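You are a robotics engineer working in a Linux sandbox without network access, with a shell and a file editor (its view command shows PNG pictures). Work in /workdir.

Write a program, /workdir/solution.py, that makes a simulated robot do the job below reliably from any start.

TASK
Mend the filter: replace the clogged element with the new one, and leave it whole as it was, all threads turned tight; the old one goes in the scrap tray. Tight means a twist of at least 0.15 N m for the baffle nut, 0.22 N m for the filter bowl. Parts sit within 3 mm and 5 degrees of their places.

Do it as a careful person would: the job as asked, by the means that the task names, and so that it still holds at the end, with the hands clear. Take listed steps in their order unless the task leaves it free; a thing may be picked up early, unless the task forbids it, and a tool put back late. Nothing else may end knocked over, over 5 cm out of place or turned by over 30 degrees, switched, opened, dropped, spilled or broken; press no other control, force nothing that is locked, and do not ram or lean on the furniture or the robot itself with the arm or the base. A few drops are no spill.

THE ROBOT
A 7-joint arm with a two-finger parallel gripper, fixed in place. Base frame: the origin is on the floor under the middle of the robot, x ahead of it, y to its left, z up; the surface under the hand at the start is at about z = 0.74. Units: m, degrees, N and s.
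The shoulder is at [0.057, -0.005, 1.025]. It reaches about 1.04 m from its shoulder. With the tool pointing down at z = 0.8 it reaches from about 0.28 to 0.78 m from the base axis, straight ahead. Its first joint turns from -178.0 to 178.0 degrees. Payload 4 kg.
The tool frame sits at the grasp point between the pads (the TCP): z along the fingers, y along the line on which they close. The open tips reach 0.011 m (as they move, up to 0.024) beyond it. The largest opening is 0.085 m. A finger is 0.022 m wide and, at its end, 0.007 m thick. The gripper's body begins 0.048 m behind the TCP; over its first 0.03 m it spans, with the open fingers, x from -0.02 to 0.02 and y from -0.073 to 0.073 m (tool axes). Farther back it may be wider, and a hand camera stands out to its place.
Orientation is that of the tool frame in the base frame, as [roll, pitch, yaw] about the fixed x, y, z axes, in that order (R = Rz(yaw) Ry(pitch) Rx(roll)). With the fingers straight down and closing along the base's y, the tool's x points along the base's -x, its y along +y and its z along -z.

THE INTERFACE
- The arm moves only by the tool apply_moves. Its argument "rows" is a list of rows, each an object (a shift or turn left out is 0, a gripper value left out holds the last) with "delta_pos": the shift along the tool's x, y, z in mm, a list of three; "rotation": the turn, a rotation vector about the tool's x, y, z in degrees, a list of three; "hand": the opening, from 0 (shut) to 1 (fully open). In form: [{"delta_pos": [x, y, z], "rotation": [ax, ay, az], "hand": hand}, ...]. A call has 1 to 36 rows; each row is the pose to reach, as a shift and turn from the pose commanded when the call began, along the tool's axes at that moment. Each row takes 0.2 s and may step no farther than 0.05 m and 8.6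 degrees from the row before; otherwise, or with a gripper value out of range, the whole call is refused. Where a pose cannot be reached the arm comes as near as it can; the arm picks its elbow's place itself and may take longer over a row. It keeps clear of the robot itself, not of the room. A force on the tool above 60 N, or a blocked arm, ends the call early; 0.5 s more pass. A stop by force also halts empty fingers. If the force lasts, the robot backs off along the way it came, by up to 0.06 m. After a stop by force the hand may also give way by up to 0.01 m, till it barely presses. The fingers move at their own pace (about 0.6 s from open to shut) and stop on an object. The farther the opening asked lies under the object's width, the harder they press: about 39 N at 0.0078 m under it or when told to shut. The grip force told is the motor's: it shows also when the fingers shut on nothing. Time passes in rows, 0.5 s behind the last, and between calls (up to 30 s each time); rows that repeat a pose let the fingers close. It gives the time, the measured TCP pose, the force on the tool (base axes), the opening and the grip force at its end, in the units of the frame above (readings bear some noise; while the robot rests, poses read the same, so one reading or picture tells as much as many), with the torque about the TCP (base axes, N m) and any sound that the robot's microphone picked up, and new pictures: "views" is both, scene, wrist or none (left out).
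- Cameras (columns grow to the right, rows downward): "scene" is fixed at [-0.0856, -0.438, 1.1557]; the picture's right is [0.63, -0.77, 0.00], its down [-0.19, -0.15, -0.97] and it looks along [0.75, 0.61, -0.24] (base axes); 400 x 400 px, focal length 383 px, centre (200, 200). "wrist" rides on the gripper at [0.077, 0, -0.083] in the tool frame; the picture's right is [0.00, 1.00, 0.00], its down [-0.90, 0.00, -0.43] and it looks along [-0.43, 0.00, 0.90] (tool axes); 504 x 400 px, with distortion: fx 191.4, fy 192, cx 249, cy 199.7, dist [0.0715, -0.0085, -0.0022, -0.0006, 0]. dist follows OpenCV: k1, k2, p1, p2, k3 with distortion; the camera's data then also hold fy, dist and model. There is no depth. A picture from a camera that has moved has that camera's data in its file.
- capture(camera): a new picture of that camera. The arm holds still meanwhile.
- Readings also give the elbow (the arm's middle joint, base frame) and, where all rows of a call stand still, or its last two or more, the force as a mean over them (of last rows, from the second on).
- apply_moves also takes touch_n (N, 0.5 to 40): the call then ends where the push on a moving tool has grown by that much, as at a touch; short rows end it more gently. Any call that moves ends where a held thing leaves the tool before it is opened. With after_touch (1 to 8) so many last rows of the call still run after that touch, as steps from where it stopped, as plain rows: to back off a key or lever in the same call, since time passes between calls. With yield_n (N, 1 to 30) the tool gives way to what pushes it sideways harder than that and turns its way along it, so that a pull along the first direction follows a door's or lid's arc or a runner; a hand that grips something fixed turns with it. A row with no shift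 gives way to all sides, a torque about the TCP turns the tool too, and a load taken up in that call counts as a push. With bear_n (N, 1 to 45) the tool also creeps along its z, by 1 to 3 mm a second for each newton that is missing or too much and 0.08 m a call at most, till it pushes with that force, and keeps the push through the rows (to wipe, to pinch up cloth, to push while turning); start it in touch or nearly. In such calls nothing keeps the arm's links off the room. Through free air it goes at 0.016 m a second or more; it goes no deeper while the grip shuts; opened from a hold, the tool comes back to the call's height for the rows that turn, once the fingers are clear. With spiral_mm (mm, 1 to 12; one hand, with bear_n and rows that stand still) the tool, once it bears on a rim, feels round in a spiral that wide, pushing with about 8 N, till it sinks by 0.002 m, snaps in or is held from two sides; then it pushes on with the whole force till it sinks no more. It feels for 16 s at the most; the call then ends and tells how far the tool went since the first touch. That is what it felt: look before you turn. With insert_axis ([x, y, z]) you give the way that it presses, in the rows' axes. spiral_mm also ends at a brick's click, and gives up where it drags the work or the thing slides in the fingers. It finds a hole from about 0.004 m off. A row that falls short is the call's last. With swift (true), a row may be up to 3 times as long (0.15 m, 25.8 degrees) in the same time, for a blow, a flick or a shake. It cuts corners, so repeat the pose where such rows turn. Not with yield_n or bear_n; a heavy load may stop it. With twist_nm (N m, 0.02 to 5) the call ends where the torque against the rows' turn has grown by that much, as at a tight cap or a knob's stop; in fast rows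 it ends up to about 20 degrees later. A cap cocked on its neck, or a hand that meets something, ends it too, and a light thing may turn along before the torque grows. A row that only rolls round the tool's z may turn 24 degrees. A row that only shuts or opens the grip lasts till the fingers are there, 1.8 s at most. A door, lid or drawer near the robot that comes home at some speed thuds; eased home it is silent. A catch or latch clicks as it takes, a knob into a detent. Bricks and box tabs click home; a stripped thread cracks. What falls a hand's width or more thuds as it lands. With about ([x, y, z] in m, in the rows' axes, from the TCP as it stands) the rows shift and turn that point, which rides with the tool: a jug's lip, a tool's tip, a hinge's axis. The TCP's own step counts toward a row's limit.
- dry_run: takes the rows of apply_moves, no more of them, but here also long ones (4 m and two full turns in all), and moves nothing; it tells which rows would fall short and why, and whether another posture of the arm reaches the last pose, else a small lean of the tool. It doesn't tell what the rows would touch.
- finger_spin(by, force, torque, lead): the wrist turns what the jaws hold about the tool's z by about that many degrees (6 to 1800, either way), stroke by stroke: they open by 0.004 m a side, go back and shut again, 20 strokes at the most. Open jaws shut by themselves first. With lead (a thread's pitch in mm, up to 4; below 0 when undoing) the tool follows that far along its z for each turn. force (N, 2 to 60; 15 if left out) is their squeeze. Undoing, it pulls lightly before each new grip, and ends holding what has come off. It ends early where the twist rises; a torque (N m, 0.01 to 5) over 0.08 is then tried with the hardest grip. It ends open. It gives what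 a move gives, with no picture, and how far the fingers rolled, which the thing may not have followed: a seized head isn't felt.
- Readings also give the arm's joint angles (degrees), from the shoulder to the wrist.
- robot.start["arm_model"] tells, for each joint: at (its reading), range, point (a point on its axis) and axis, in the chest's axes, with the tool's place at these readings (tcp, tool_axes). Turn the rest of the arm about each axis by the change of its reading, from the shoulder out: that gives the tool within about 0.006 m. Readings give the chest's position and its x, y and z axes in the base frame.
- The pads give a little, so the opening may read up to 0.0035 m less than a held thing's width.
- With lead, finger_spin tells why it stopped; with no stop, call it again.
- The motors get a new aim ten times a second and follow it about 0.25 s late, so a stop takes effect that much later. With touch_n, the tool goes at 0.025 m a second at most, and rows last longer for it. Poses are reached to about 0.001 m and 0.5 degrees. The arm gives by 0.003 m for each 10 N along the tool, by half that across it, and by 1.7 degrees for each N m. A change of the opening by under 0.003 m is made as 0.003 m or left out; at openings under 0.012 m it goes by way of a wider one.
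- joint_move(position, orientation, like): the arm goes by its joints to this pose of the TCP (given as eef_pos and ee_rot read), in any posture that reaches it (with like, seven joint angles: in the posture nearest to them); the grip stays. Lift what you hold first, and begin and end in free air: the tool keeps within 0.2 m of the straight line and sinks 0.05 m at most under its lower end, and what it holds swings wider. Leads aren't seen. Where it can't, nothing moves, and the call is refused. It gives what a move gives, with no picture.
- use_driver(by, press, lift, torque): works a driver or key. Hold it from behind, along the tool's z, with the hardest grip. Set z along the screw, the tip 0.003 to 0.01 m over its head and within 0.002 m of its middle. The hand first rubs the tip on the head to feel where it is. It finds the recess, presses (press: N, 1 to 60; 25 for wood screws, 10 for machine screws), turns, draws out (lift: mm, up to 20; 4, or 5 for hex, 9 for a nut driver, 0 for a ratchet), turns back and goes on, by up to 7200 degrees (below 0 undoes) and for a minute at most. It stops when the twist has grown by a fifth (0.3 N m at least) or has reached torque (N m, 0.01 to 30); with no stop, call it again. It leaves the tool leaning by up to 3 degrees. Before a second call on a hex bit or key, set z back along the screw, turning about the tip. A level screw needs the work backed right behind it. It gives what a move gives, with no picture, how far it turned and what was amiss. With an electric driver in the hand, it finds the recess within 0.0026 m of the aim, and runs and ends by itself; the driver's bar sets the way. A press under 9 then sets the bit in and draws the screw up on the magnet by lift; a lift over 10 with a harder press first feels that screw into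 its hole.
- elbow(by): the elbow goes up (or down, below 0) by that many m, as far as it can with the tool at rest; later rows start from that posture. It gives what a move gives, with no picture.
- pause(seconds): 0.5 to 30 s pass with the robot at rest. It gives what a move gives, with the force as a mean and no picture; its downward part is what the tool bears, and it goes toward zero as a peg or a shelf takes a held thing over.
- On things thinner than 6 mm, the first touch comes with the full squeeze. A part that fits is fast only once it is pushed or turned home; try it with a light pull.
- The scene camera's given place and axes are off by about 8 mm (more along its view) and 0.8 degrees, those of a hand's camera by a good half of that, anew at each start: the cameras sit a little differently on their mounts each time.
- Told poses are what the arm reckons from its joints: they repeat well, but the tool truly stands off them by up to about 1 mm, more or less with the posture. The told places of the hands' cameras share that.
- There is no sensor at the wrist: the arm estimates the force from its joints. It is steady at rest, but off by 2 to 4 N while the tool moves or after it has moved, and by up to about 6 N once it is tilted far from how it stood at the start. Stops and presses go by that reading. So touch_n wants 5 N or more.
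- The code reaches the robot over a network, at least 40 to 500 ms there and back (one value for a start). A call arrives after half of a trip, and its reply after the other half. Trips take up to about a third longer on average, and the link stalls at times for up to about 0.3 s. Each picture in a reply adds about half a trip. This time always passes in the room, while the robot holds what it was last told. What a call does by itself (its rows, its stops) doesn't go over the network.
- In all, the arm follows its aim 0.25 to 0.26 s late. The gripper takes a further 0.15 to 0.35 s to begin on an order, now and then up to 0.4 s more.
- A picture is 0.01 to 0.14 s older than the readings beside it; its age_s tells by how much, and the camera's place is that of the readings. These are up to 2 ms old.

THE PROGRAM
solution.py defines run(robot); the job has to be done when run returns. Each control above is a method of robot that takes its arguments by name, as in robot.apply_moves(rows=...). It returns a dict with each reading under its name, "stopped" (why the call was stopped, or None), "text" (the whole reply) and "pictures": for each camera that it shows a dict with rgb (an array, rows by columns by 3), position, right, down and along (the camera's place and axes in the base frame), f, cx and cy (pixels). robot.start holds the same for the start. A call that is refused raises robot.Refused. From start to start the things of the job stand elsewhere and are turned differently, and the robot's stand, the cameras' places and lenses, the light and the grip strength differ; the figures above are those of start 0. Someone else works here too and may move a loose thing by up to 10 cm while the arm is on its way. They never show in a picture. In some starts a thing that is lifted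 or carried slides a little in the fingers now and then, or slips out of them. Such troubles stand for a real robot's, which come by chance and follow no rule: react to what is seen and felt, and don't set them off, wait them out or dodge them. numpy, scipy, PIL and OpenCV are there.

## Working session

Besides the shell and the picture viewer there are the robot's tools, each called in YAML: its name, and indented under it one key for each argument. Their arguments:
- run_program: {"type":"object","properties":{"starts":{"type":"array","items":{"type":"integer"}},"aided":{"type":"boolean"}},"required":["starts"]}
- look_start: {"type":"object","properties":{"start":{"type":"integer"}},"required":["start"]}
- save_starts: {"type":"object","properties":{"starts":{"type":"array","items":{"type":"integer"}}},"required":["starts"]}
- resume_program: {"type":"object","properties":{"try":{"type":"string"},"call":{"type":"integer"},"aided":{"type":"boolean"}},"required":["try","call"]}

Start 0 reads:
time: 0.0
eef_pos: [0.4484, 0.1004, 1.1278]
ee_rot: [-179.9, 0.1, -179.9]
ft_force: [0.0, 0.0, 0.0]
wrist_torque: [0.0, 0.0, 0.0]
opening: 0.0851
finger_force: 0.1
joint angles: [-29.4, 23.7, -68.8, 76.5, 22.2, 94.1, 144.1]
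elbow: [0.198, -0.0891, 1.4121]
chest position: [-0.0001, -0.0003, 1.0246]
chest axes: [[1.0, 0.0, 0.0], [0.0, 1.0, 0.0], [0.0, 0.0, 1.0]]
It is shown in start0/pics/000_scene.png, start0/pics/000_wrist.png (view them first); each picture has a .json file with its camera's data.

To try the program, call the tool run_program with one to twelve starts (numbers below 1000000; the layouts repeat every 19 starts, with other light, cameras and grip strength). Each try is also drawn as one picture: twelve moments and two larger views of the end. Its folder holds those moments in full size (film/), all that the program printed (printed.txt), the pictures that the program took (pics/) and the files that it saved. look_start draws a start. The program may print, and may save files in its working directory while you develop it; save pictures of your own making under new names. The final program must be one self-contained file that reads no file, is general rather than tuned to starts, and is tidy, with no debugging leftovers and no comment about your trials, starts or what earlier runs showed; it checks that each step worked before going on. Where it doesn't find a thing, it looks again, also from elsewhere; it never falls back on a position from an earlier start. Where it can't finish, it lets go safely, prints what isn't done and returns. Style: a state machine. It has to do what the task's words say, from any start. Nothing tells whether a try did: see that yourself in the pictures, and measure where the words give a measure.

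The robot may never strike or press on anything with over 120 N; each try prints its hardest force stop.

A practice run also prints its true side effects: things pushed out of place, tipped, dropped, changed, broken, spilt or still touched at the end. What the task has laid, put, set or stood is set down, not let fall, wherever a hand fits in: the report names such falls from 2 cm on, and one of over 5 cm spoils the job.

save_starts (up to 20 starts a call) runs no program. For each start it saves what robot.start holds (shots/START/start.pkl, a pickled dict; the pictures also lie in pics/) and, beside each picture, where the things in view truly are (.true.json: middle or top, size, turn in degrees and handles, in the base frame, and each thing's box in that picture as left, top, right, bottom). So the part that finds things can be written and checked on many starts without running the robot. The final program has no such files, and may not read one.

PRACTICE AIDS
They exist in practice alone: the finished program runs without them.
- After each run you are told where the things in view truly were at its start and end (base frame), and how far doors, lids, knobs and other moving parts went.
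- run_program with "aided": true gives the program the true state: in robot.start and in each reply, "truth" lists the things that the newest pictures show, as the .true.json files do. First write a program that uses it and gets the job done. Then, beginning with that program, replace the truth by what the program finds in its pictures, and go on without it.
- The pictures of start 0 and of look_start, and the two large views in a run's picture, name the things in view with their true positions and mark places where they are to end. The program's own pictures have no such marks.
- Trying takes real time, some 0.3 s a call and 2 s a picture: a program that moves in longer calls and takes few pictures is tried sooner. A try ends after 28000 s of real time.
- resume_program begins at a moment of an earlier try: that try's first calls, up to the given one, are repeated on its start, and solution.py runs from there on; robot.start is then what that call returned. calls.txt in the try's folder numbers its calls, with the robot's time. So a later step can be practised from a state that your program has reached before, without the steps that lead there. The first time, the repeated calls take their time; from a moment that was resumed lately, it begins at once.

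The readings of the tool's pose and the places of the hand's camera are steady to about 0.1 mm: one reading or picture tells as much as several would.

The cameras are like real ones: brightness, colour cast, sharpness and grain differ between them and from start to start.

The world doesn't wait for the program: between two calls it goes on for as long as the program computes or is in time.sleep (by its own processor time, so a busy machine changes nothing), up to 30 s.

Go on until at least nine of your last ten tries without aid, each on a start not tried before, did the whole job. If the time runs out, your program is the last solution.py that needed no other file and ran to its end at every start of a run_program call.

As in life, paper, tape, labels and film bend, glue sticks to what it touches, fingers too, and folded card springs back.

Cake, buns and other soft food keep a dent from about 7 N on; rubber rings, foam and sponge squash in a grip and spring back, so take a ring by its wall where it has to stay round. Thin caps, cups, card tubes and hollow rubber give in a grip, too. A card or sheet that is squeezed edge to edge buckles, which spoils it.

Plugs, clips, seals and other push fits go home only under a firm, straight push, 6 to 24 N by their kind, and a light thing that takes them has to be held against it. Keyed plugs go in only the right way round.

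```bash
cd /workdir; ls -laR . | head -50; cat start0/pics/*.json; nproc; python3 -V
```

```text
.:
total 16
drwxr-xr-x  4 agent agent 4096 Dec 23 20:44 .
drwxr-xr-x 22 root  root  4096 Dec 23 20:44 ..
drwxr-xr-x  2 agent agent 4096 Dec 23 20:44 pics
drwxr-xr-x  3 agent agent 4096 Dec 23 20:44 start0

./pics:
total 8
drwxr-xr-x 2 agent agent 4096 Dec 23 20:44 .
drwxr-xr-x 4 agent agent 4096 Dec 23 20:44 ..

./start0:
total 12
drwxr-xr-x 3 agent agent 4096 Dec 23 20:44 .
drwxr-xr-x 4 agent agent 4096 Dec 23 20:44 ..
drwxr-xr-x 2 agent agent 4096 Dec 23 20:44 pics

./start0/pics:
total 500
drwxr-xr-x 2 agent agent   4096 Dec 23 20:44 .
drwxr-xr-x 3 agent agent   4096 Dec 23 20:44 ..
-rw-r--r-- 1 agent agent    198 Jan  1  1970 000_scene.json
-rw-r--r-- 1 agent agent 249118 Jan  1  1970 000_scene.png
-rw-r--r-- 1 agent agent    276 Jan  1  1970 000_wrist.json
-rw-r--r-- 1 agent agent 245005 Jan  1  1970 000_wrist.png
{"position": [-0.0856, -0.438, 1.1557], "right": [0.6323, -0.7747, 0.0], "down": [-0.1881, -0.1535, -0.9701], "along": [0.7515, 0.6134, -0.2428], "f": 383.2, "cx": 200.0, "cy": 200.0, "age_s": 0.09}{"position": [0.3711, 0.0994, 1.2103], "right": [-0.0007, 1.0, -0.0009], "down": [0.9025, 0.001, 0.4308], "along": [0.4308, -0.0006, -0.9025], "f": 191.4, "cx": 249.0, "cy": 199.7, "fy": 192.0, "dist": [0.0715, -0.0085, -0.0022, -0.0006, 0], "model": "radial", "age_s": 0.022}2
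Python 3.13.15
```

View /workdir/start0/pics/000_scene.png

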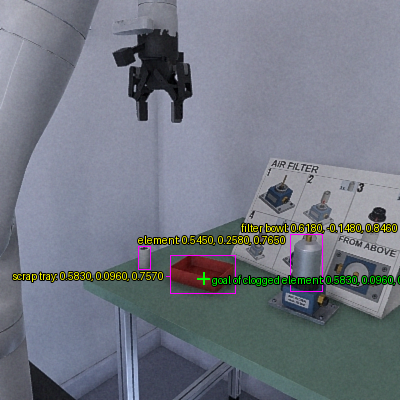

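View /workdir/start0/pics/000_wrist.png

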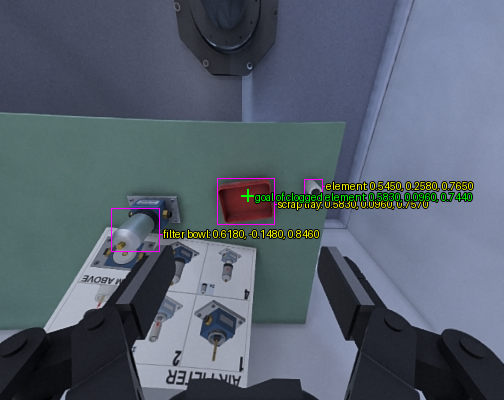

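save_starts:
  starts: [0,1,2,3,4,5,6,7,8,9,10,11,12,13,14,15,16,17,18]

```text
shots/0: start.pkl, pics/000_scene.true.json, pics/000_wrist.true.json
shots/1: start.pkl, pics/000_scene.true.json, pics/000_wrist.true.json
shots/2: start.pkl, pics/000_scene.true.json, pics/000_wrist.true.json
shots/3: start.pkl, pics/000_scene.true.json, pics/000_wrist.true.json
shots/4: start.pkl, pics/000_scene.true.json, pics/000_wrist.true.json
shots/5: start.pkl, pics/000_scene.true.json, pics/000_wrist.true.json
shots/6: start.pkl, pics/000_scene.true.json, pics/000_wrist.true.json
shots/7: start.pkl, pics/000_scene.true.json, pics/000_wrist.true.json
shots/8: start.pkl, pics/000_scene.true.json, pics/000_wrist.true.json
shots/9: start.pkl, pics/000_scene.true.json, pics/000_wrist.true.json
shots/10: start.pkl, pics/000_scene.true.json, pics/000_wrist.true.json
shots/11: start.pkl, pics/000_scene.true.json, pics/000_wrist.true.json
shots/12: start.pkl, pics/000_scene.true.json, pics/000_wrist.true.json
shots/13: start.pkl, pics/000_scene.true.json, pics/000_wrist.true.json
shots/14: start.pkl, pics/000_scene.true.json, pics/000_wrist.true.json
shots/15: start.pkl, pics/000_scene.true.json, pics/000_wrist.true.json
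shots/16: start.pkl, pics/000_scene.true.json, pics/000_wrist.true.json
shots/17: start.pkl, pics/000_scene.true.json, pics/000_wrist.true.json
shots/18: start.pkl, pics/000_scene.true.json, pics/000_wrist.true.json
```

```bash
cd /workdir; ls -R shots | head -30; cat shots/0/pics/*.true.json; python3 -c "
import pickle
d=pickle.load(open('shots/0/start.pkl','rb'))
for k,v in d.items():
    if k!='pictures': print(k,v)
print(d['pictures'].keys(), {k:v for k,v in d['pictures']['wrist'].items() if k!='rgb'})
"
```

```text
shots:
0
1
10
11
12
13
14
15
16
17
18
2
3
4
5
6
7
8
9

shots/0:
pics
start.pkl

shots/0/pics:
000_scene.json
000_scene.png
000_scene.true.json
000_wrist.json
{"time_s": 0.0, "things": [{"name": "element", "centre": [0.545, 0.258, 0.765], "size": [0.029, 0.029, 0.05], "yaw": 107.0, "tilt": 0, "foot_top_z": [0.74, 0.79], "box": [138, 246, 150, 269]}, {"name": "filter bowl", "centre": [0.618, -0.148, 0.846], "size": [0.058, 0.058, 0.107], "yaw": -90.0, "tilt": 0, "foot_top_z": [0.792, 0.899], "box": [290, 234, 322, 291]}, {"name": "scrap tray", "top": [0.583, 0.096, 0.744], "size": [0.094, 0.124], "yaw": -171.0}, {"name": "scrap tray", "centre": [0.583, 0.096, 0.757], "size": [0.1, 0.13, 0.035], "yaw": -171.0, "tilt": 0, "foot_top_z": [0.74, 0.775], "box": [170, 255, 235, 293]}]}{"time_s": 0.0, "things": [{"name": "element", "centre": [0.545, 0.258, 0.765], "size": [0.029, 0.029, 0.05], "yaw": 107.0, "tilt": 0, "foot_top_z": [0.74, 0.79], "box": [304, 179, 322, 198]}, {"name": "filter bowl", "centre": [0.618, -0.148, 0.846], "size": [0.058, 0.058, 0.107], "yaw": -90.0, "tilt": 0, "foot_top_z": [0.792, 0.899], "box": [111, 208, 159, 251]}, {"name": "scrap tray", "top": [0.583, 0.096, 0.744], "size": [0.094, 0.124], "yaw": -171.0}, {"name": "scrap tray", "centre":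 [0.583, 0.096, 0.757], "size": [0.1, 0.13, 0.035], "yaw": -171.0, "tilt": 0, "foot_top_z": [0.74, 0.775], "box": [217, 178, 274, 224]}]}stopped None
text time: 0.0
eef_pos: [0.4484, 0.1004, 1.1278]
ee_rot: [-179.9, 0.1, -179.9]
ft_force: [0.0, 0.0, 0.0]
wrist_torque: [0.0, 0.0, 0.0]
opening: 0.0851
finger_force: 0.1
joint angles: [-29.4, 23.7, -68.8, 76.5, 22.2, 94.1, 144.1]
elbow: [0.198, -0.0891, 1.4121]
chest position: [-0.0001, -0.0003, 1.0246]
chest axes: [[1.0, 0.0, 0.0], [0.0, 1.0, 0.0], [0.0, 0.0, 1.0]]
time 0.0
eef_pos [0.4484, 0.1004, 1.1278]
ee_rot [-179.9, 0.1, -179.9]
ft_force [0.0, 0.0, 0.0]
wrist_torque [0.0, 0.0, 0.0]
opening 0.0851
finger_force 0.1
joint angles [-29.4, 23.7, -68.8, 76.5, 22.2, 94.1, 144.1]
elbow [0.198, -0.0891, 1.4121]
chest position [-0.0001, -0.0003, 1.0246]
chest axes [[1.0, 0.0, 0.0], [0.0, 1.0, 0.0], [0.0, 0.0, 1.0]]
arm_model {'at': [-29.36, 23.72, -68.78, 76.54, 22.19, 94.06, 144.09], 'range': [[-175.0, 175.0], [-126.0, 126.0], [-175.0, 175.0], [2.0, 145.0], [-175.0, 175.0], [-117.0, 117.0], [-175.0, 175.0]], 'point': [[0.06, 0.0, -0.1284], [0.0574, -0.0047, 0.0], [0.128, -0.0517, 0.1926], [0.1982, -0.0886, 0.3876], [0.3627, 0.0383, 0.4049], [0.4481, 0.1006, 0.4124], [0.4483, 0.1005, 0.245]], 'axis': [[0.0, 0.0, 1.0], [0.4903, 0.8716, 0.0], [-0.3506, 0.1972, -0.9155], [-0.5664, 0.7339, 0.375], [-0.807, -0.5863, -0.0714], [-0.5877, 0.8091, -0.0018], [-0.0015, 0.0011, 1.0]], 'slides': [False, False, False, False, False, False, False], 'tcp': [0.4485, 0.1004, 0.1029], 'tool_axes': [[-1.0, -0.0014, -0.0015], [-0.0014, 1.0, -0.0011], [0.0015, -0.0011, -1.0]]}
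dict_keys(['scene', 'wrist']) {'position': array([0.3711, 0.0994, 1.2103]), 'right': array([-7.e-04,  1.e+00, -9.e-04]), 'down': array([0.9025, 0.001 , 0.4308]), 'along': array([ 4.308e-01, -6.000e-04, -9.025e-01]), 'f': 191.4, 'cx': 249.0, 'cy': 199.7, 'fy': 192.0, 'dist': array([ 0.0715, -0.0085, -0.0022, -0.0006,  0.    ]), 'model': 'radial', 'age_s': 0.022}
```

```bash
cd /workdir; mkdir -p dev; cat > dev/mont.py <<'E'
import cv2,numpy as np,pickle,json
for cam in ['scene','wrist']:
    ims=[]
    for s in range(19):
        d=pickle.load(open(f'shots/{s}/start.pkl','rb'))
        im=d['pictures'][cam]['rgb'][:,:,::-1].copy()
        cv2.putText(im,str(s),(5,20),0,0.7,(0,255,255),2)
        ims.append(im)
    ims.append(ims[0]*0)
    cv2.imwrite(f'dev/m_{cam}.png',np.vstack([np.hstack(ims[i*4:i*4+4]) for i in range(5)]))
for s in range(19):
    d=pickle.load(open(f'shots/{s}/start.pkl','rb'))
    t={}
    for c in ['scene','wrist']:
        for th in json.load(open(f'shots/{s}/pics/000_{c}.true.json'))['things']:
            if 'centre' in th: t[th['name']]=th
    print(s,d['eef_pos'],d['ee_rot'],d['chest position'],d['pictures']['wrist']['f'],d['pictures']['wrist']['rgb'].shape, d['pictures']['scene']['position'])
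    for k,v in t.items(): print('   ',k,v['centre'],v['size'],v['yaw'],v['foot_top_z'])
E
python3 dev/mont.py
```

```text
0 [0.4484, 0.1004, 1.1278] [-179.9, 0.1, -179.9] [-0.0001, -0.0003, 1.0246] 191.4 (400, 504, 3) [-0.0856 -0.438   1.1557]
    element [0.545, 0.258, 0.765] [0.029, 0.029, 0.05] 107.0 [0.74, 0.79]
    filter bowl [0.618, -0.148, 0.846] [0.058, 0.058, 0.107] -90.0 [0.792, 0.899]
    scrap tray [0.583, 0.096, 0.757] [0.1, 0.13, 0.035] -171.0 [0.74, 0.775]
1 [0.4315, -0.1597, 1.106] [180.0, 0.0, -180.0] [-0.0001, 0.0, 1.025] 191.4 (400, 504, 3) [-0.1133 -0.8028  1.215 ]
    element [0.7, -0.088, 0.765] [0.029, 0.029, 0.05] 177.0 [0.74, 0.79]
    filter bowl [0.618, -0.098, 0.846] [0.058, 0.058, 0.107] -90.0 [0.792, 0.899]
2 [0.4218, 0.1833, 1.1194] [180.0, 0.0, 180.0] [-0.0, -0.0002, 1.0248] 191.4 (400, 504, 3) [0.0115 0.658  1.094 ]
    element [0.544, 0.245, 0.765] [0.029, 0.029, 0.05] -107.0 [0.74, 0.79]
    filter bowl [0.518, -0.048, 0.846] [0.058, 0.058, 0.107] -90.0 [0.792, 0.899]
    scrap tray [0.624, 0.152, 0.757] [0.1, 0.13, 0.035] 98.0 [0.74, 0.775]
3 [0.3595, -0.1111, 1.1536] [-180.0, 0.0, -180.0] [-0.0001, 0.0001, 1.0249] 191.4 (400, 504, 3) [-0.2146 -0.8034  1.3896]
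    element [0.498, 0.072, 0.765] [0.029, 0.029, 0.05] 175.0 [0.74, 0.79]
    filter bowl [0.568, -0.148, 0.846] [0.058, 0.058, 0.107] -90.0 [0.792, 0.899]
4 [0.3761, 0.0284, 1.1382] [179.9, 0.1, 180.0] [0.0001, 0.0, 1.0248] 191.4 (400, 504, 3) [0.0418 0.5867 1.0737]
    element [0.582, 0.236, 0.765] [0.029, 0.029, 0.05] -95.0 [0.74, 0.79]
    filter bowl [0.718, -0.098, 0.846] [0.058, 0.058, 0.107] -90.0 [0.792, 0.899]
5 [0.3611, 0.1064, 1.1692] [-180.0, 0.0, 179.9] [-0.0001, 0.0001, 1.0248] 191.4 (400, 504, 3) [-0.0021  0.4403  1.2012]
    element [0.596, 0.012, 0.765] [0.029, 0.029, 0.05] -158.0 [0.74, 0.79]
    filter bowl [0.618, -0.098, 0.846] [0.058, 0.058, 0.107] -90.0 [0.792, 0.899]
6 [0.3968, -0.2328, 1.1116] [180.0, 0.0, 180.0] [0.0001, 0.0001, 1.0249] 191.4 (400, 504, 3) [ 0.4942 -0.7415  1.2106]
    element [0.701, 0.245, 0.765] [0.029, 0.029, 0.05] 147.0 [0.74, 0.79]
    filter bowl [0.668, -0.048, 0.846] [0.058, 0.058, 0.107] -90.0 [0.792, 0.899]
7 [0.3976, 0.2304, 1.1569] [180.0, 0.0, -180.0] [0.0, 0.0, 1.0248] 191.4 (400, 504, 3) [0.0348 0.5723 1.1472]
    element [0.51, 0.101, 0.765] [0.029, 0.029, 0.05] -120.0 [0.74, 0.79]
    filter bowl [0.568, -0.198, 0.846] [0.058, 0.058, 0.107] -90.0 [0.792, 0.899]
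8 [0.3762, -0.011, 1.171] [180.0, 0.0, -180.0] [-0.0, 0.0001, 1.0249] 191.4 (400, 504, 3) [ 0.0819 -0.5104  1.1441]
    element [0.617, 0.138, 0.765] [0.029, 0.029, 0.05] -123.0 [0.74, 0.79]
    filter bowl [0.668, -0.098, 0.846] [0.058, 0.058, 0.107] -90.0 [0.792, 0.899]
9 [0.3744, -0.037, 1.1401] [-179.9, 0.0, 180.0] [-0.0, 0.0001, 1.0248] 191.4 (400, 504, 3) [ 0.1485 -0.5665  1.141 ]
    element [0.639, 0.212, 0.765] [0.029, 0.029, 0.05] -179.0 [0.74, 0.79]
    filter bowl [0.618, -0.148, 0.846] [0.058, 0.058, 0.107] -90.0 [0.792, 0.899]
    scrap tray [0.58, 0.038, 0.757] [0.1, 0.13, 0.035] -48.0 [0.74, 0.775]
10 [0.2939, -0.2348, 1.1834] [-180.0, 0.0, -180.0] [-0.0001, 0.0, 1.0248] 191.4 (400, 504, 3) [-0.084  -0.4961  1.2274]
    element [0.713, 0.122, 0.765] [0.029, 0.029, 0.05] 21.0 [0.74, 0.79]
    filter bowl [0.668, 0.002, 0.846] [0.058, 0.058, 0.107] -90.0 [0.792, 0.899]
11 [0.4062, -0.11, 1.1634] [-179.9, 0.1, -180.0] [-0.0002, -0.0002, 1.025] 191.4 (400, 504, 3) [ 0.3657 -0.6419  1.1832]
    element [0.746, 0.077, 0.765] [0.029, 0.029, 0.05] 40.0 [0.74, 0.79]
    filter bowl [0.718, -0.048, 0.846] [0.058, 0.058, 0.107] -90.0 [0.792, 0.899]
12 [0.4102, 0.1267, 1.0941] [-180.0, 0.1, -180.0] [-0.0002, -0.0001, 1.0247] 191.4 (400, 504, 3) [0.0817 0.5563 1.1839]
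    element [0.595, 0.14, 0.765] [0.029, 0.029, 0.05] 150.0 [0.74, 0.79]
    filter bowl [0.568, -0.198, 0.846] [0.058, 0.058, 0.107] -90.0 [0.792, 0.899]
    scrap tray [0.549, -0.025, 0.757] [0.1, 0.13, 0.035] 37.0 [0.74, 0.775]
13 [0.2442, -0.2863, 1.1281] [-179.9, 0.1, 180.0] [0.0, -0.0, 1.0249] 191.4 (400, 504, 3) [-0.1288 -1.0173  1.2264]
    element [0.851, 0.001, 0.765] [0.029, 0.029, 0.05] 14.0 [0.74, 0.79]
    filter bowl [0.668, -0.148, 0.846] [0.058, 0.058, 0.107] -90.0 [0.792, 0.899]
14 [0.2955, 0.2326, 1.1308] [180.0, 0.0, -180.0] [-0.0001, -0.0, 1.025] 191.4 (400, 504, 3) [ 0.0138 -0.4238  1.2614]
    element [0.653, 0.239, 0.765] [0.029, 0.029, 0.05] -173.0 [0.74, 0.79]
    filter bowl [0.568, -0.048, 0.846] [0.058, 0.058, 0.107] -90.0 [0.792, 0.899]
15 [0.4515, -0.1894, 1.0752] [180.0, 0.0, 180.0] [0.0002, -0.0, 1.0247] 191.4 (400, 504, 3) [ 0.226  -0.6482  1.1175]
    element [0.675, 0.18, 0.765] [0.029, 0.029, 0.05] -54.0 [0.74, 0.79]
    filter bowl [0.618, -0.098, 0.846] [0.058, 0.058, 0.107] -90.0 [0.792, 0.899]
    scrap tray [0.579, 0.054, 0.757] [0.1, 0.13, 0.035] -120.0 [0.74, 0.775]
16 [0.3615, -0.1047, 1.1654] [180.0, 0.0, -180.0] [0.0001, 0.0001, 1.0246] 191.4 (400, 504, 3) [0.1525 0.5408 1.0767]
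    element [0.701, 0.108, 0.765] [0.029, 0.029, 0.05] 0.0 [0.74, 0.79]
    filter bowl [0.668, -0.198, 0.846] [0.058, 0.058, 0.107] -90.0 [0.792, 0.899]
17 [0.3754, -0.0273, 1.1467] [-180.0, 0.0, 179.9] [0.0, 0.0, 1.0248] 191.4 (400, 504, 3) [0.0781 0.6109 1.1135]
    element [0.748, 0.246, 0.765] [0.029, 0.029, 0.05] 82.0 [0.74, 0.79]
    filter bowl [0.668, -0.098, 0.846] [0.058, 0.058, 0.107] -90.0 [0.792, 0.899]
18 [0.3788, 0.2718, 1.1005] [-180.0, 0.0, -179.9] [0.0001, 0.0002, 1.025] 191.4 (400, 504, 3) [0.1144 0.6356 1.1653]
    element [0.759, 0.17, 0.765] [0.029, 0.029, 0.05] 142.0 [0.74, 0.79]
    filter bowl [0.718, -0.098, 0.846] [0.058, 0.058, 0.107] -90.0 [0.792, 0.899]
```

View /workdir/dev/m_scene.png

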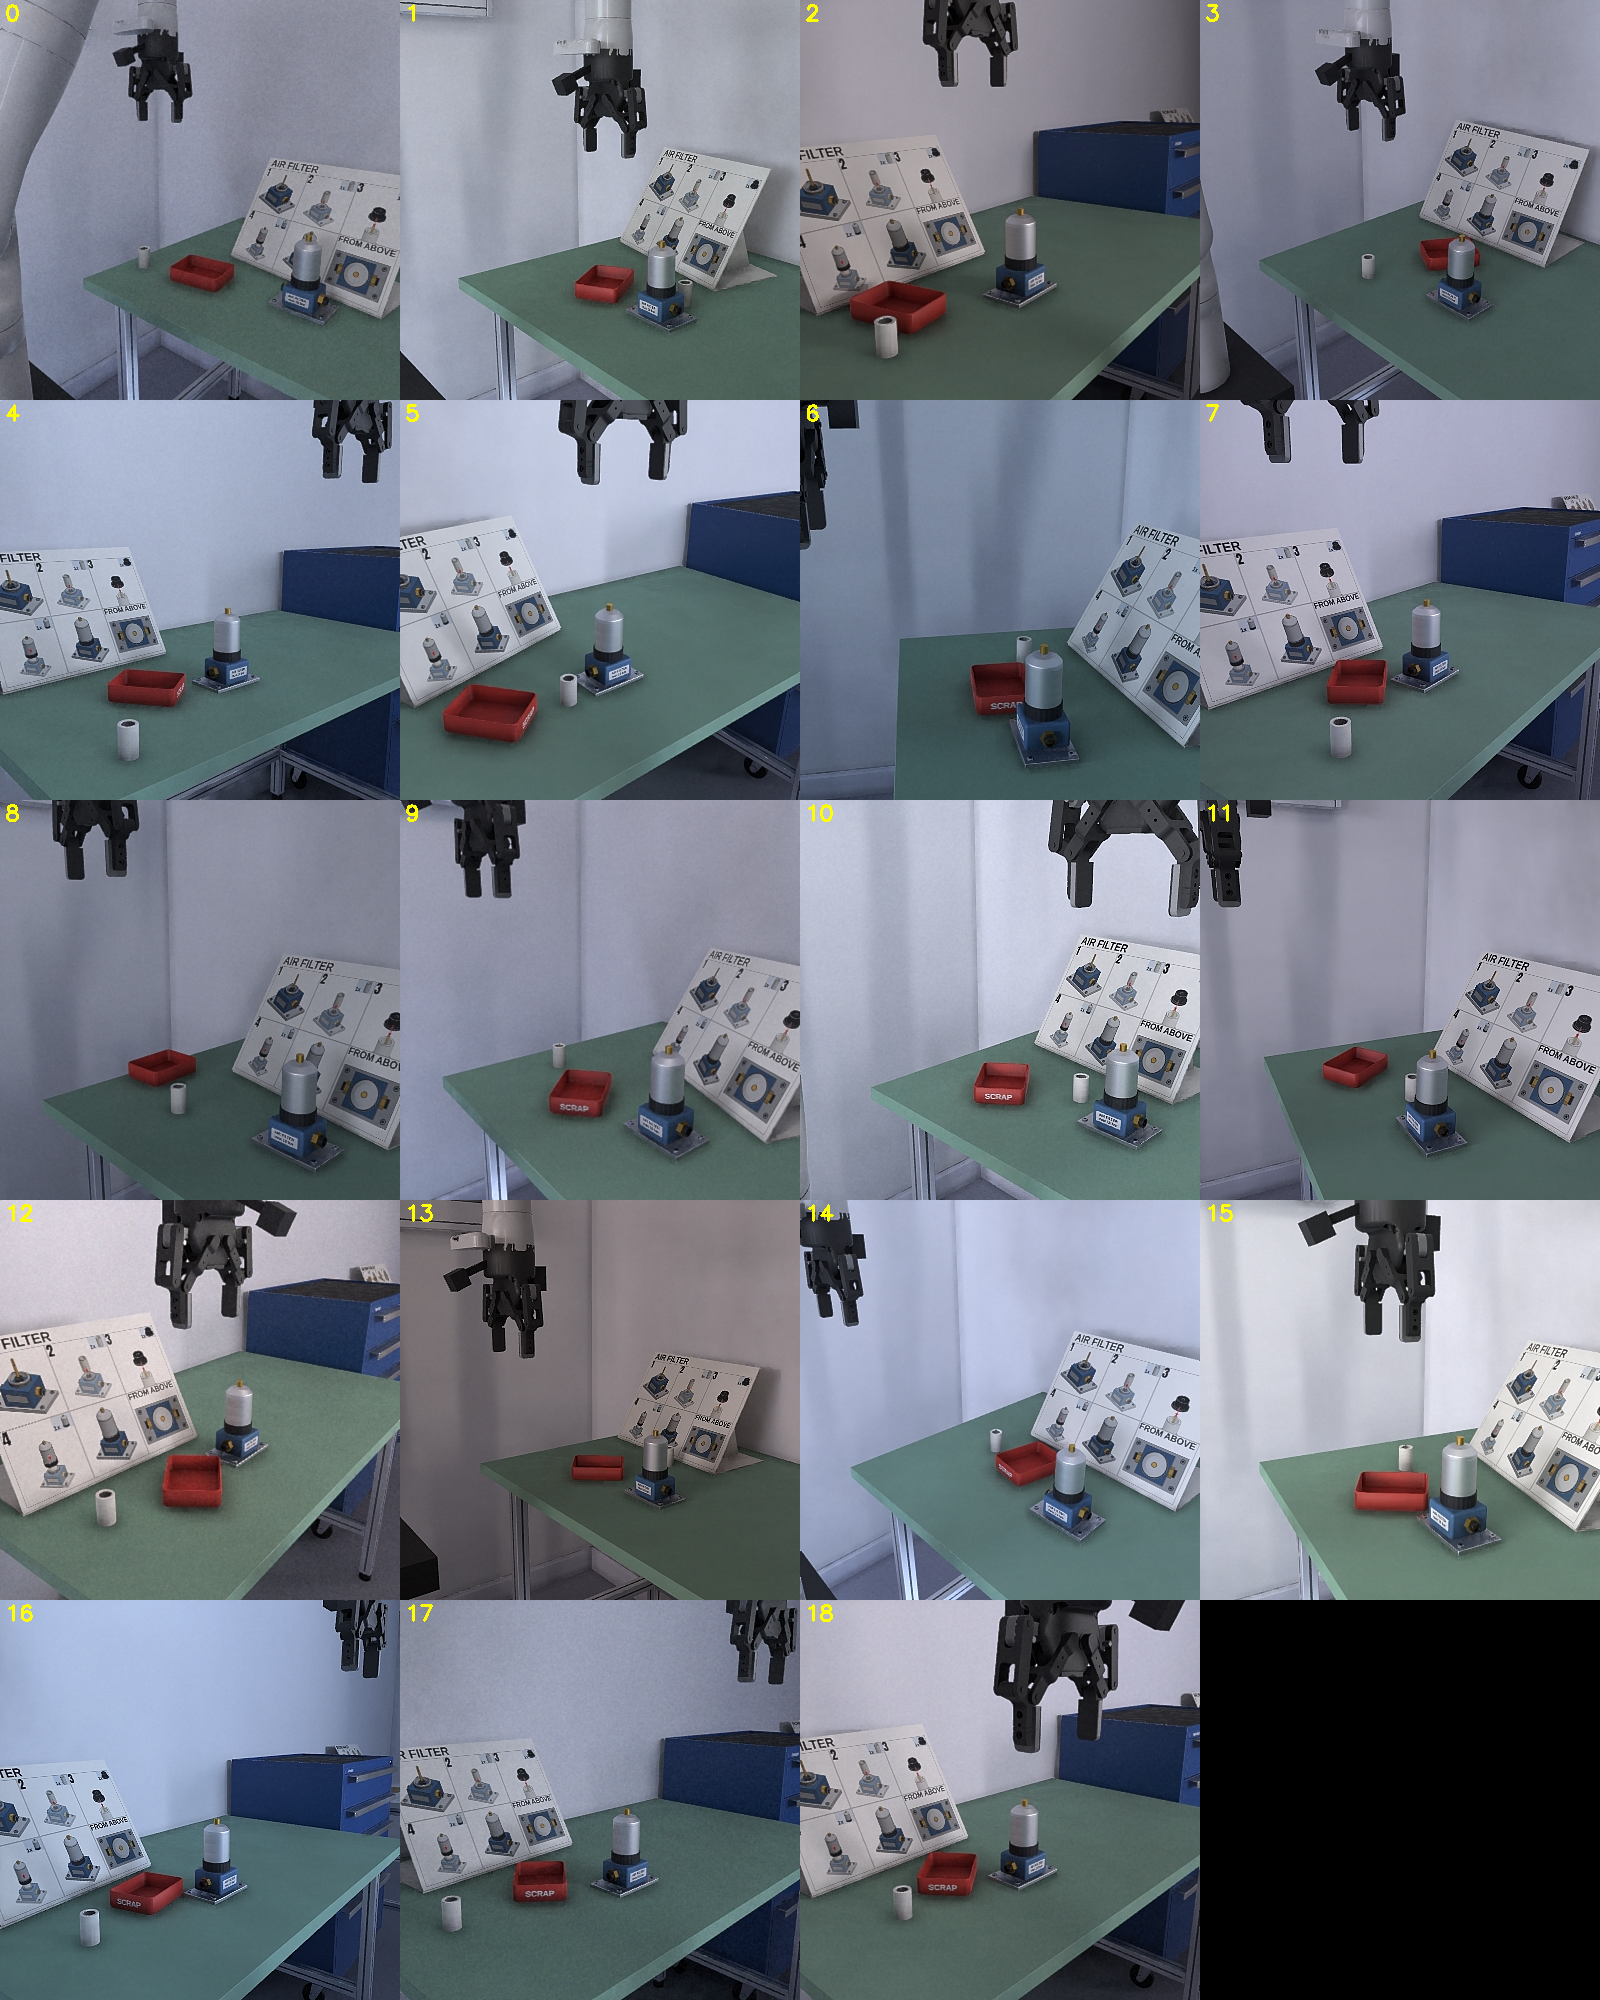

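View /workdir/dev/m_wrist.png

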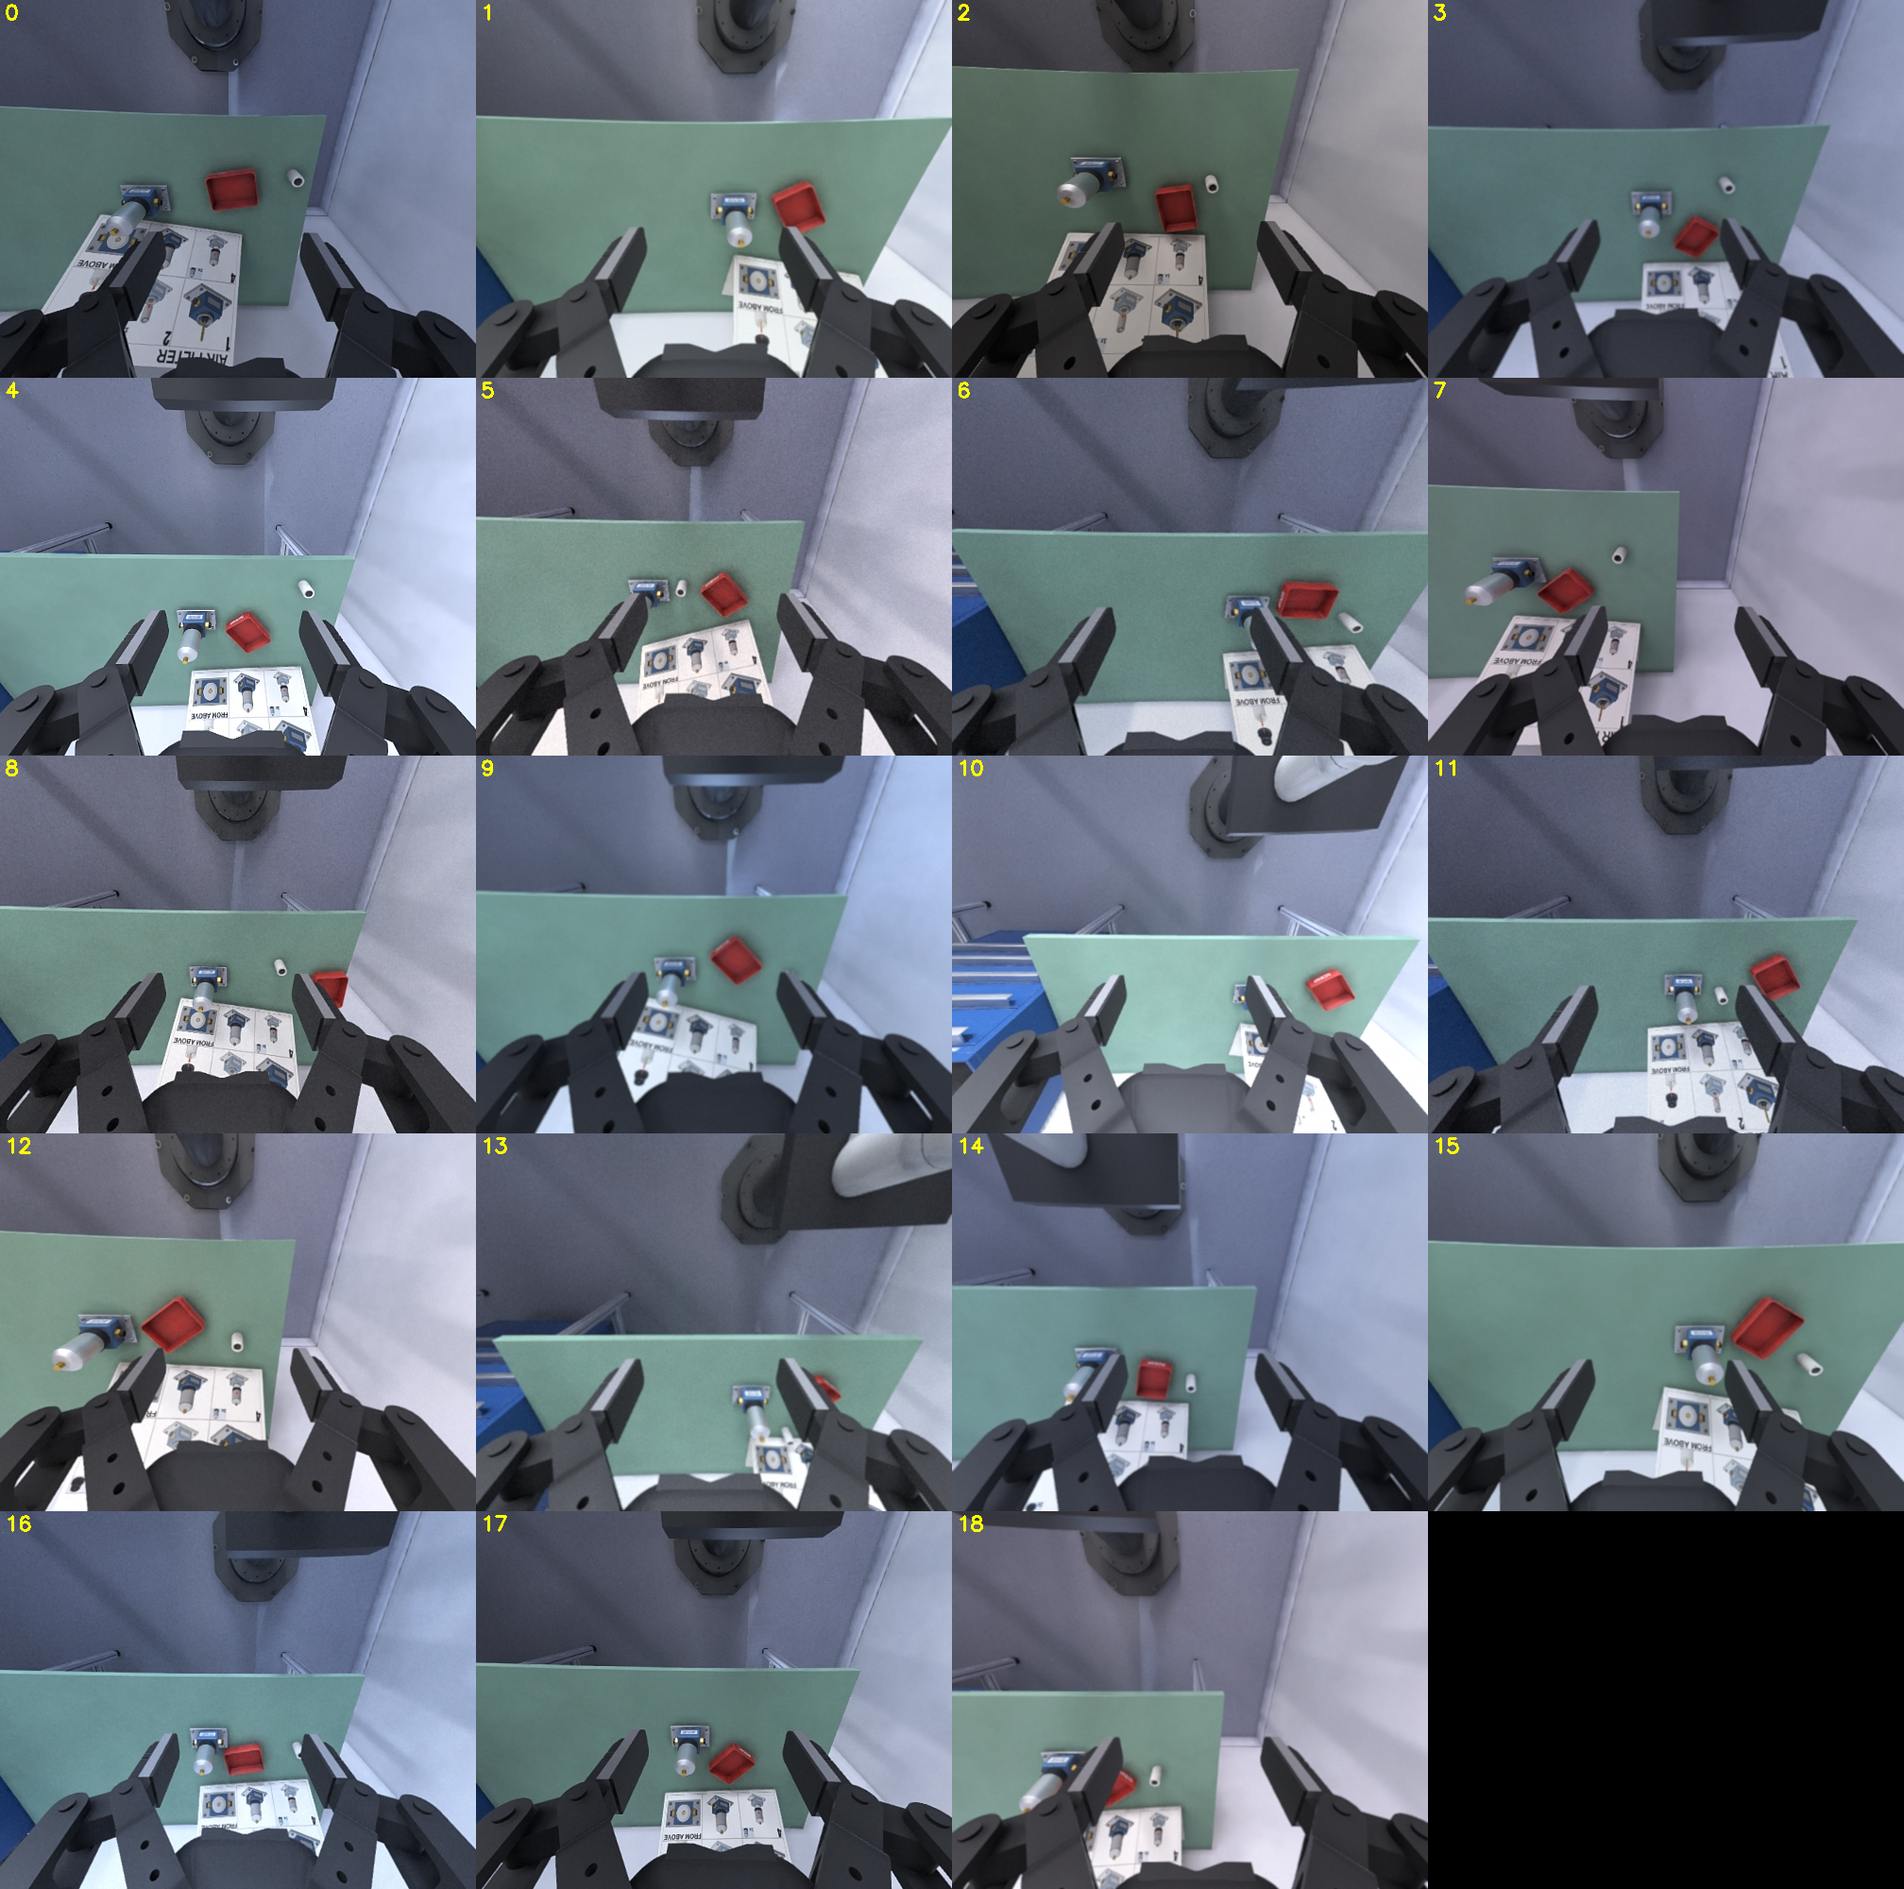

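```bash
cd /workdir; cat > dev/base.py <<'E'
import numpy as np, cv2
from scipy.spatial.transform import Rotation as Rot
def down(yaw=0.0, tilt=0.0):
    return Rot.from_euler('z',yaw,degrees=True)*Rot.from_euler('y',-tilt,degrees=True)*Rot.from_matrix(np.diag([-1.,1,-1]))
class A:
    def __init__(s,robot):
        s.r=robot; s.last=robot.start
    @property
    def p(s): return np.array(s.last['eef_pos'])
    @property
    def R(s): return Rot.from_euler('xyz',s.last['ee_rot'],degrees=True)
    def call(s,name,**k):
        r=getattr(s.r,name)(**k)
        if 'eef_pos' in r: s.last=r
        print('>>',name,{a:b for a,b in k.items() if a!='rows'}, len(k.get('rows',[])))
        print('   ',r['text'].replace('\n',' | '))
        if 'truth' in r and r.get('pictures'): print('   TRUTH',r['truth'])
        return r
    def go(s,p=None,R=None,hand=None,step=0.04,hold=1,**k):
        p=s.p if p is None else np.array(p); R=s.R if R is None else R
        d=s.R.inv().apply(p-s.p); rv=(s.R.inv()*R).as_rotvec(degrees=True)
        n=int(max(1,np.ceil(np.linalg.norm(d)/step),np.ceil(np.linalg.norm(rv)/8)))
        rows=[{'delta_pos':list(d*1000*i/n),'rotation':list(rv*i/n)} for i in list(range(1,n+1))+[n]*hold]
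        if hand is not None:
            for r in rows: r['hand']=hand
        return s.call('apply_moves',rows=rows,**k)
E
cat dev/base.py > solution.py; cat >> solution.py <<'E'
def run(robot):
    a=A(robot)
    print(robot.start.get('truth'))
    b=np.array([0.618,-0.148])
    a.go([0.66,0.0,1.03],down(0,20),views='both')
    a.go([0.70,0.05,0.98],down(0,20),views='wrist')
    a.go([0.70,-0.08,1.0],down(0,20),views='wrist')
    a.go([b[0],b[1],1.0],down(0),views='wrist')
    a.go([b[0],b[1],0.93],down(0),views='both')
    a.go([b[0]-0.1,b[1],0.93],down(0),views='wrist')
    a.go([b[0]-0.08,b[1],0.85],down(0,30),views='wrist')
E
```

```text
(no output)
```

run_program:
  starts: [0]
  aided: true

```text
start 0: the program ran to its end; ended at 13 s after 7 calls; force stops 0; side effects: none; picture: runs/002_start0/film.png
truly, at the start (base frame, m): element middle [0.545, 0.258, 0.765], turned 107.0 degrees; filter bowl middle [0.618, -0.148, 0.846], turned -90.0 degrees; scrap tray top [0.583, 0.096, 0.744], turned -171.0 degrees; scrap tray middle [0.583, 0.096, 0.757], turned -171.0 degrees
truly, at the end (base frame, m): element middle [0.545, 0.258, 0.765], turned 107.0 degrees; filter bowl middle [0.618, -0.148, 0.846], turned -90.0 degrees; scrap tray top [0.583, 0.096, 0.744], turned -171.0 degrees; air filter leaflet middle [0.805, -0.097, 0.873], turned -100.0 degrees; scrap tray middle [0.583, 0.096, 0.757], turned -171.0 degrees
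, 'foot_top_z': [0.74, 1.005]}, {'name': 'scrap tray', 'centre': [0.583, 0.096, 0.757], 'size': [0.1, 0.13, 0.035], 'yaw': -171.0, 'tilt': 0, 'foot_top_z': [0.74, 0.775]}]
>> apply_moves {'views': 'wrist'} 4
    time: 10.4 | eef_pos: [0.5178, -0.1478, 0.9305] | ee_rot: [-179.9, -0.1, 180.0] | ft_force: [0.9, -0.7, 0.8] | wrist_torque: [0.14, 0.14, -0.16] | opening: 0.0851 | finger_force: 0.0 | joint angles: [-51.5, 43.0, -59.8, 88.2, 38.5, 71.5, 165.7] | elbow: [0.229, -0.2261, 1.3372] | joints allow a turn about the tool's z of: [360.0, -30.0] | chest position: [-0.0001, -0.0003, 1.0246] | chest axes: [[1.0, 0.0, 0.0], [0.0, 1.0, 0.0], [0.0, 0.0, 1.0]]
   TRUTH [{'name': 'element', 'centre': [0.545, 0.258, 0.765], 'size': [0.029, 0.029, 0.05], 'yaw': 107.0, 'tilt': 0, 'foot_top_z': [0.74, 0.79]}, {'name': 'filter bowl', 'centre': [0.618, -0.148, 0.846], 'size': [0.058, 0.058, 0.107], 'yaw': -90.0, 'tilt': 0, 'foot_top_z': [0.792, 0.899]}, {'name': 'scrap tray', 'top': [0.583, 0.096, 0.744], 'size': [0.094, 0.124], 'yaw': -171.0}, {'name': 'air filter leaflet', 'centre': [0.805, -0.097, 0.873], 'size': [0.42, 0.193, 0.265], 'yaw': -100.0, 'tilt': 0, 'foot_top_z': [0.74, 1.005]}, {'name': 'scrap tray', 'centre': [0.583, 0.096, 0.757], 'size': [0.1, 0.13, 0.035], 'yaw': -171.0, 'tilt': 0, 'foot_top_z': [0.74, 0.775]}]
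>> apply_moves {'views': 'wrist'} 5
    time: 12.5 | eef_pos: [0.5379, -0.148, 0.8501] | ee_rot: [179.7, 29.8, 179.7] | ft_force: [1.2, 0.0, 0.1] | wrist_torque: [-0.1, 0.59, 0.0] | opening: 0.0851 | finger_force: 0.0 | joint angles: [-61.6, 42.0, -54.0, 120.6, 87.9, 20.6, 122.2] | elbow: [0.1851, -0.2479, 1.341] | joints allow a turn about the tool's z of: [360.0, -50.0] | chest position: [-0.0001, -0.0003, 1.0246] | chest axes: [[1.0, 0.0, 0.0], [0.0, 1.0, 0.0], [0.0, 0.0, 1.0]]
   TRUTH [{'name': 'element', 'centre': [0.545, 0.258, 0.765], 'size': [0.029, 0.029, 0.05], 'yaw': 107.0, 'tilt': 0, 'foot_top_z': [0.74, 0.79]}, {'name': 'filter bowl', 'centre': [0.618, -0.148, 0.846], 'size': [0.058, 0.058, 0.107], 'yaw': -90.0, 'tilt': 0, 'foot_top_z': [0.792, 0.899]}, {'name': 'scrap tray', 'top': [0.583, 0.096, 0.744], 'size': [0.094, 0.124], 'yaw': -171.0}, {'name': 'air filter leaflet', 'centre': [0.805, -0.097, 0.873], 'size': [0.42, 0.193, 0.265], 'yaw': -100.0, 'tilt': 0, 'foot_top_z': [0.74, 1.005]}, {'name': 'scrap tray', 'centre': [0.583, 0.096, 0.757], 'size': [0.1, 0.13, 0.035], 'yaw': -171.0, 'tilt': 0, 'foot_top_z': [0.74, 0.775]}]
```

```bash
cd /workdir; ls runs/002_start0 runs/002_start0/pics; cat runs/002_start0/calls.txt; grep -v TRUTH runs/002_start0/printed.txt | cut -c1-420
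cat > dev/sheet.py <<'E'
import sys,cv2,numpy as np,glob,os
out=sys.argv[1]; cols=int(sys.argv[2]); sc=float(sys.argv[3]); fs=sys.argv[4:]
ims=[]
for f in fs:
    im=cv2.imread(f); c=np.zeros((400,504,3),np.uint8)
    if im.shape[0]>400 or im.shape[1]>504:
        k=min(400/im.shape[0],504/im.shape[1]); im=cv2.resize(im,None,fx=k,fy=k,interpolation=cv2.INTER_AREA)
    c[:im.shape[0],:im.shape[1]]=im
    c=cv2.resize(c,None,fx=sc,fy=sc,interpolation=cv2.INTER_CUBIC)
    cv2.putText(c,f.replace('runs/','').replace('/pics','')[-32:],(5,20),0,0.6,(0,255,255),2); ims.append(c)
while len(ims)%cols: ims.append(ims[0]*0)
cv2.imwrite(out,np.vstack([np.hstack(ims[i:i+cols]) for i in range(0,len(ims),cols)]))
E
python3 dev/sheet.py dev/s.png 2 1.8 runs/002_start0/pics/00[1-9]_wrist.png
```

```text
runs/002_start0:
calls.txt
film
film.png
pics
printed.txt
solution.py

runs/002_start0/pics:
000_scene.json
000_scene.png
000_wrist.json
000_wrist.png
001_scene.json
001_scene.png
001_wrist.json
001_wrist.png
002_wrist.json
002_wrist.png
003_wrist.json
003_wrist.png
004_wrist.json
004_wrist.png
006_scene.json
006_scene.png
006_wrist.json
006_wrist.png
007_wrist.json
007_wrist.png
008_wrist.json
008_wrist.png
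1 2.2 s apply_moves
2 3.9 s apply_moves
3 5.7 s apply_moves
4 7.4 s apply_moves
5 8.8 s apply_moves
6 10.4 s apply_moves
7 12.5 s apply_moves
[{'name': 'element', 'centre': [0.545, 0.258, 0.765], 'size': [0.029, 0.029, 0.05], 'yaw': 107.0, 'tilt': 0, 'foot_top_z': [0.74, 0.79]}, {'name': 'filter bowl', 'centre': [0.618, -0.148, 0.846], 'size': [0.058, 0.058, 0.107], 'yaw': -90.0, 'tilt': 0, 'foot_top_z': [0.792, 0.899]}, {'name': 'scrap tray', 'top': [0.583, 0.096, 0.744], 'size': [0.094, 0.124], 'yaw': -171.0}, {'name': 'scrap tray', 'centre': [0.583, 0.0
>> apply_moves {'views': 'both'} 8
    time: 2.2 | eef_pos: [0.6601, -0.0001, 1.0299] | ee_rot: [-179.8, 19.8, 179.9] | ft_force: [1.0, -0.8, -1.2] | wrist_torque: [0.12, 0.06, 0.05] | opening: 0.0851 | finger_force: 0.1 | joint angles: [-31.1, 38.6, -59.0, 76.1, 42.2, 65.3, 151.2] | elbow: [0.2772, -0.141, 1.357] | joints allow a turn about the tool's z of: [360.0, -30.0] | chest position: [-0.0001, -0.0003, 1.0246] | chest axes: [[1.0, 0.0, 0.0], [0
>> apply_moves {'views': 'wrist'} 4
    time: 3.9 | eef_pos: [0.6996, 0.0508, 0.9797] | ee_rot: [179.7, 20.1, 180.0] | ft_force: [1.6, -0.9, -0.1] | wrist_torque: [0.02, 0.43, -0.06] | opening: 0.0851 | finger_force: 0.0 | joint angles: [-21.3, 44.9, -54.0, 73.2, 46.8, 61.8, 145.5] | elbow: [0.33, -0.114, 1.3271] | joints allow a turn about the tool's z of: [360.0, -40.0] | chest position: [-0.0001, -0.0003, 1.0246] | chest axes: [[1.0, 0.0, 0.0], [0.0
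>> apply_moves {'views': 'wrist'} 5
    time: 5.7 | eef_pos: [0.7004, -0.0807, 1.0009] | ee_rot: [-179.9, 20.0, -179.8] | ft_force: [2.1, 0.7, 0.2] | wrist_torque: [-0.14, 0.41, -0.07] | opening: 0.0851 | finger_force: 0.1 | joint angles: [-35.5, 45.9, -58.2, 69.2, 44.4, 64.9, 160.8] | elbow: [0.298, -0.18, 1.3211] | joints allow a turn about the tool's z of: [360.0, -20.0] | chest position: [-0.0001, -0.0003, 1.0246] | chest axes: [[1.0, 0.0, 0.0], [0
>> apply_moves {'views': 'wrist'} 4
    time: 7.4 | eef_pos: [0.6181, -0.1476, 0.9993] | ee_rot: [180.0, 0.2, 180.0] | ft_force: [-0.8, 1.4, -1.2] | wrist_torque: [-0.31, -0.18, -0.01] | opening: 0.0851 | finger_force: 0.1 | joint angles: [-36.9, 49.0, -56.3, 57.5, 38.8, 89.8, 172.4] | elbow: [0.3062, -0.195, 1.3049] | joints allow a turn about the tool's z of: [360.0, -10.0] | chest position: [-0.0001, -0.0003, 1.0246] | chest axes: [[1.0, 0.0, 0.0], 
>> apply_moves {'views': 'both'} 3
    time: 8.8 | eef_pos: [0.6178, -0.1477, 0.9301] | ee_rot: [-180.0, -0.1, 180.0] | ft_force: [1.4, 0.4, -0.4] | wrist_torque: [0.02, 0.17, 0.0] | opening: 0.0851 | finger_force: 0.1 | joint angles: [-38.5, 52.6, -55.8, 65.5, 41.7, 81.2, 168.8] | elbow: [0.3139, -0.2129, 1.284] | joints allow a turn about the tool's z of: [360.0, -10.0] | chest position: [-0.0001, -0.0003, 1.0246] | chest axes: [[1.0, 0.0, 0.0], [0.
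>> apply_moves {'views': 'wrist'} 4
    time: 10.4 | eef_pos: [0.5178, -0.1478, 0.9305] | ee_rot: [-179.9, -0.1, 180.0] | ft_force: [0.9, -0.7, 0.8] | wrist_torque: [0.14, 0.14, -0.16] | opening: 0.0851 | finger_force: 0.0 | joint angles: [-51.5, 43.0, -59.8, 88.2, 38.5, 71.5, 165.7] | elbow: [0.229, -0.2261, 1.3372] | joints allow a turn about the tool's z of: [360.0, -30.0] | chest position: [-0.0001, -0.0003, 1.0246] | chest axes: [[1.0, 0.0, 0.0], 
>> apply_moves {'views': 'wrist'} 5
    time: 12.5 | eef_pos: [0.5379, -0.148, 0.8501] | ee_rot: [179.7, 29.8, 179.7] | ft_force: [1.2, 0.0, 0.1] | wrist_torque: [-0.1, 0.59, 0.0] | opening: 0.0851 | finger_force: 0.0 | joint angles: [-61.6, 42.0, -54.0, 120.6, 87.9, 20.6, 122.2] | elbow: [0.1851, -0.2479, 1.341] | joints allow a turn about the tool's z of: [360.0, -50.0] | chest position: [-0.0001, -0.0003, 1.0246] | chest axes: [[1.0, 0.0, 0.0], [0.0
```

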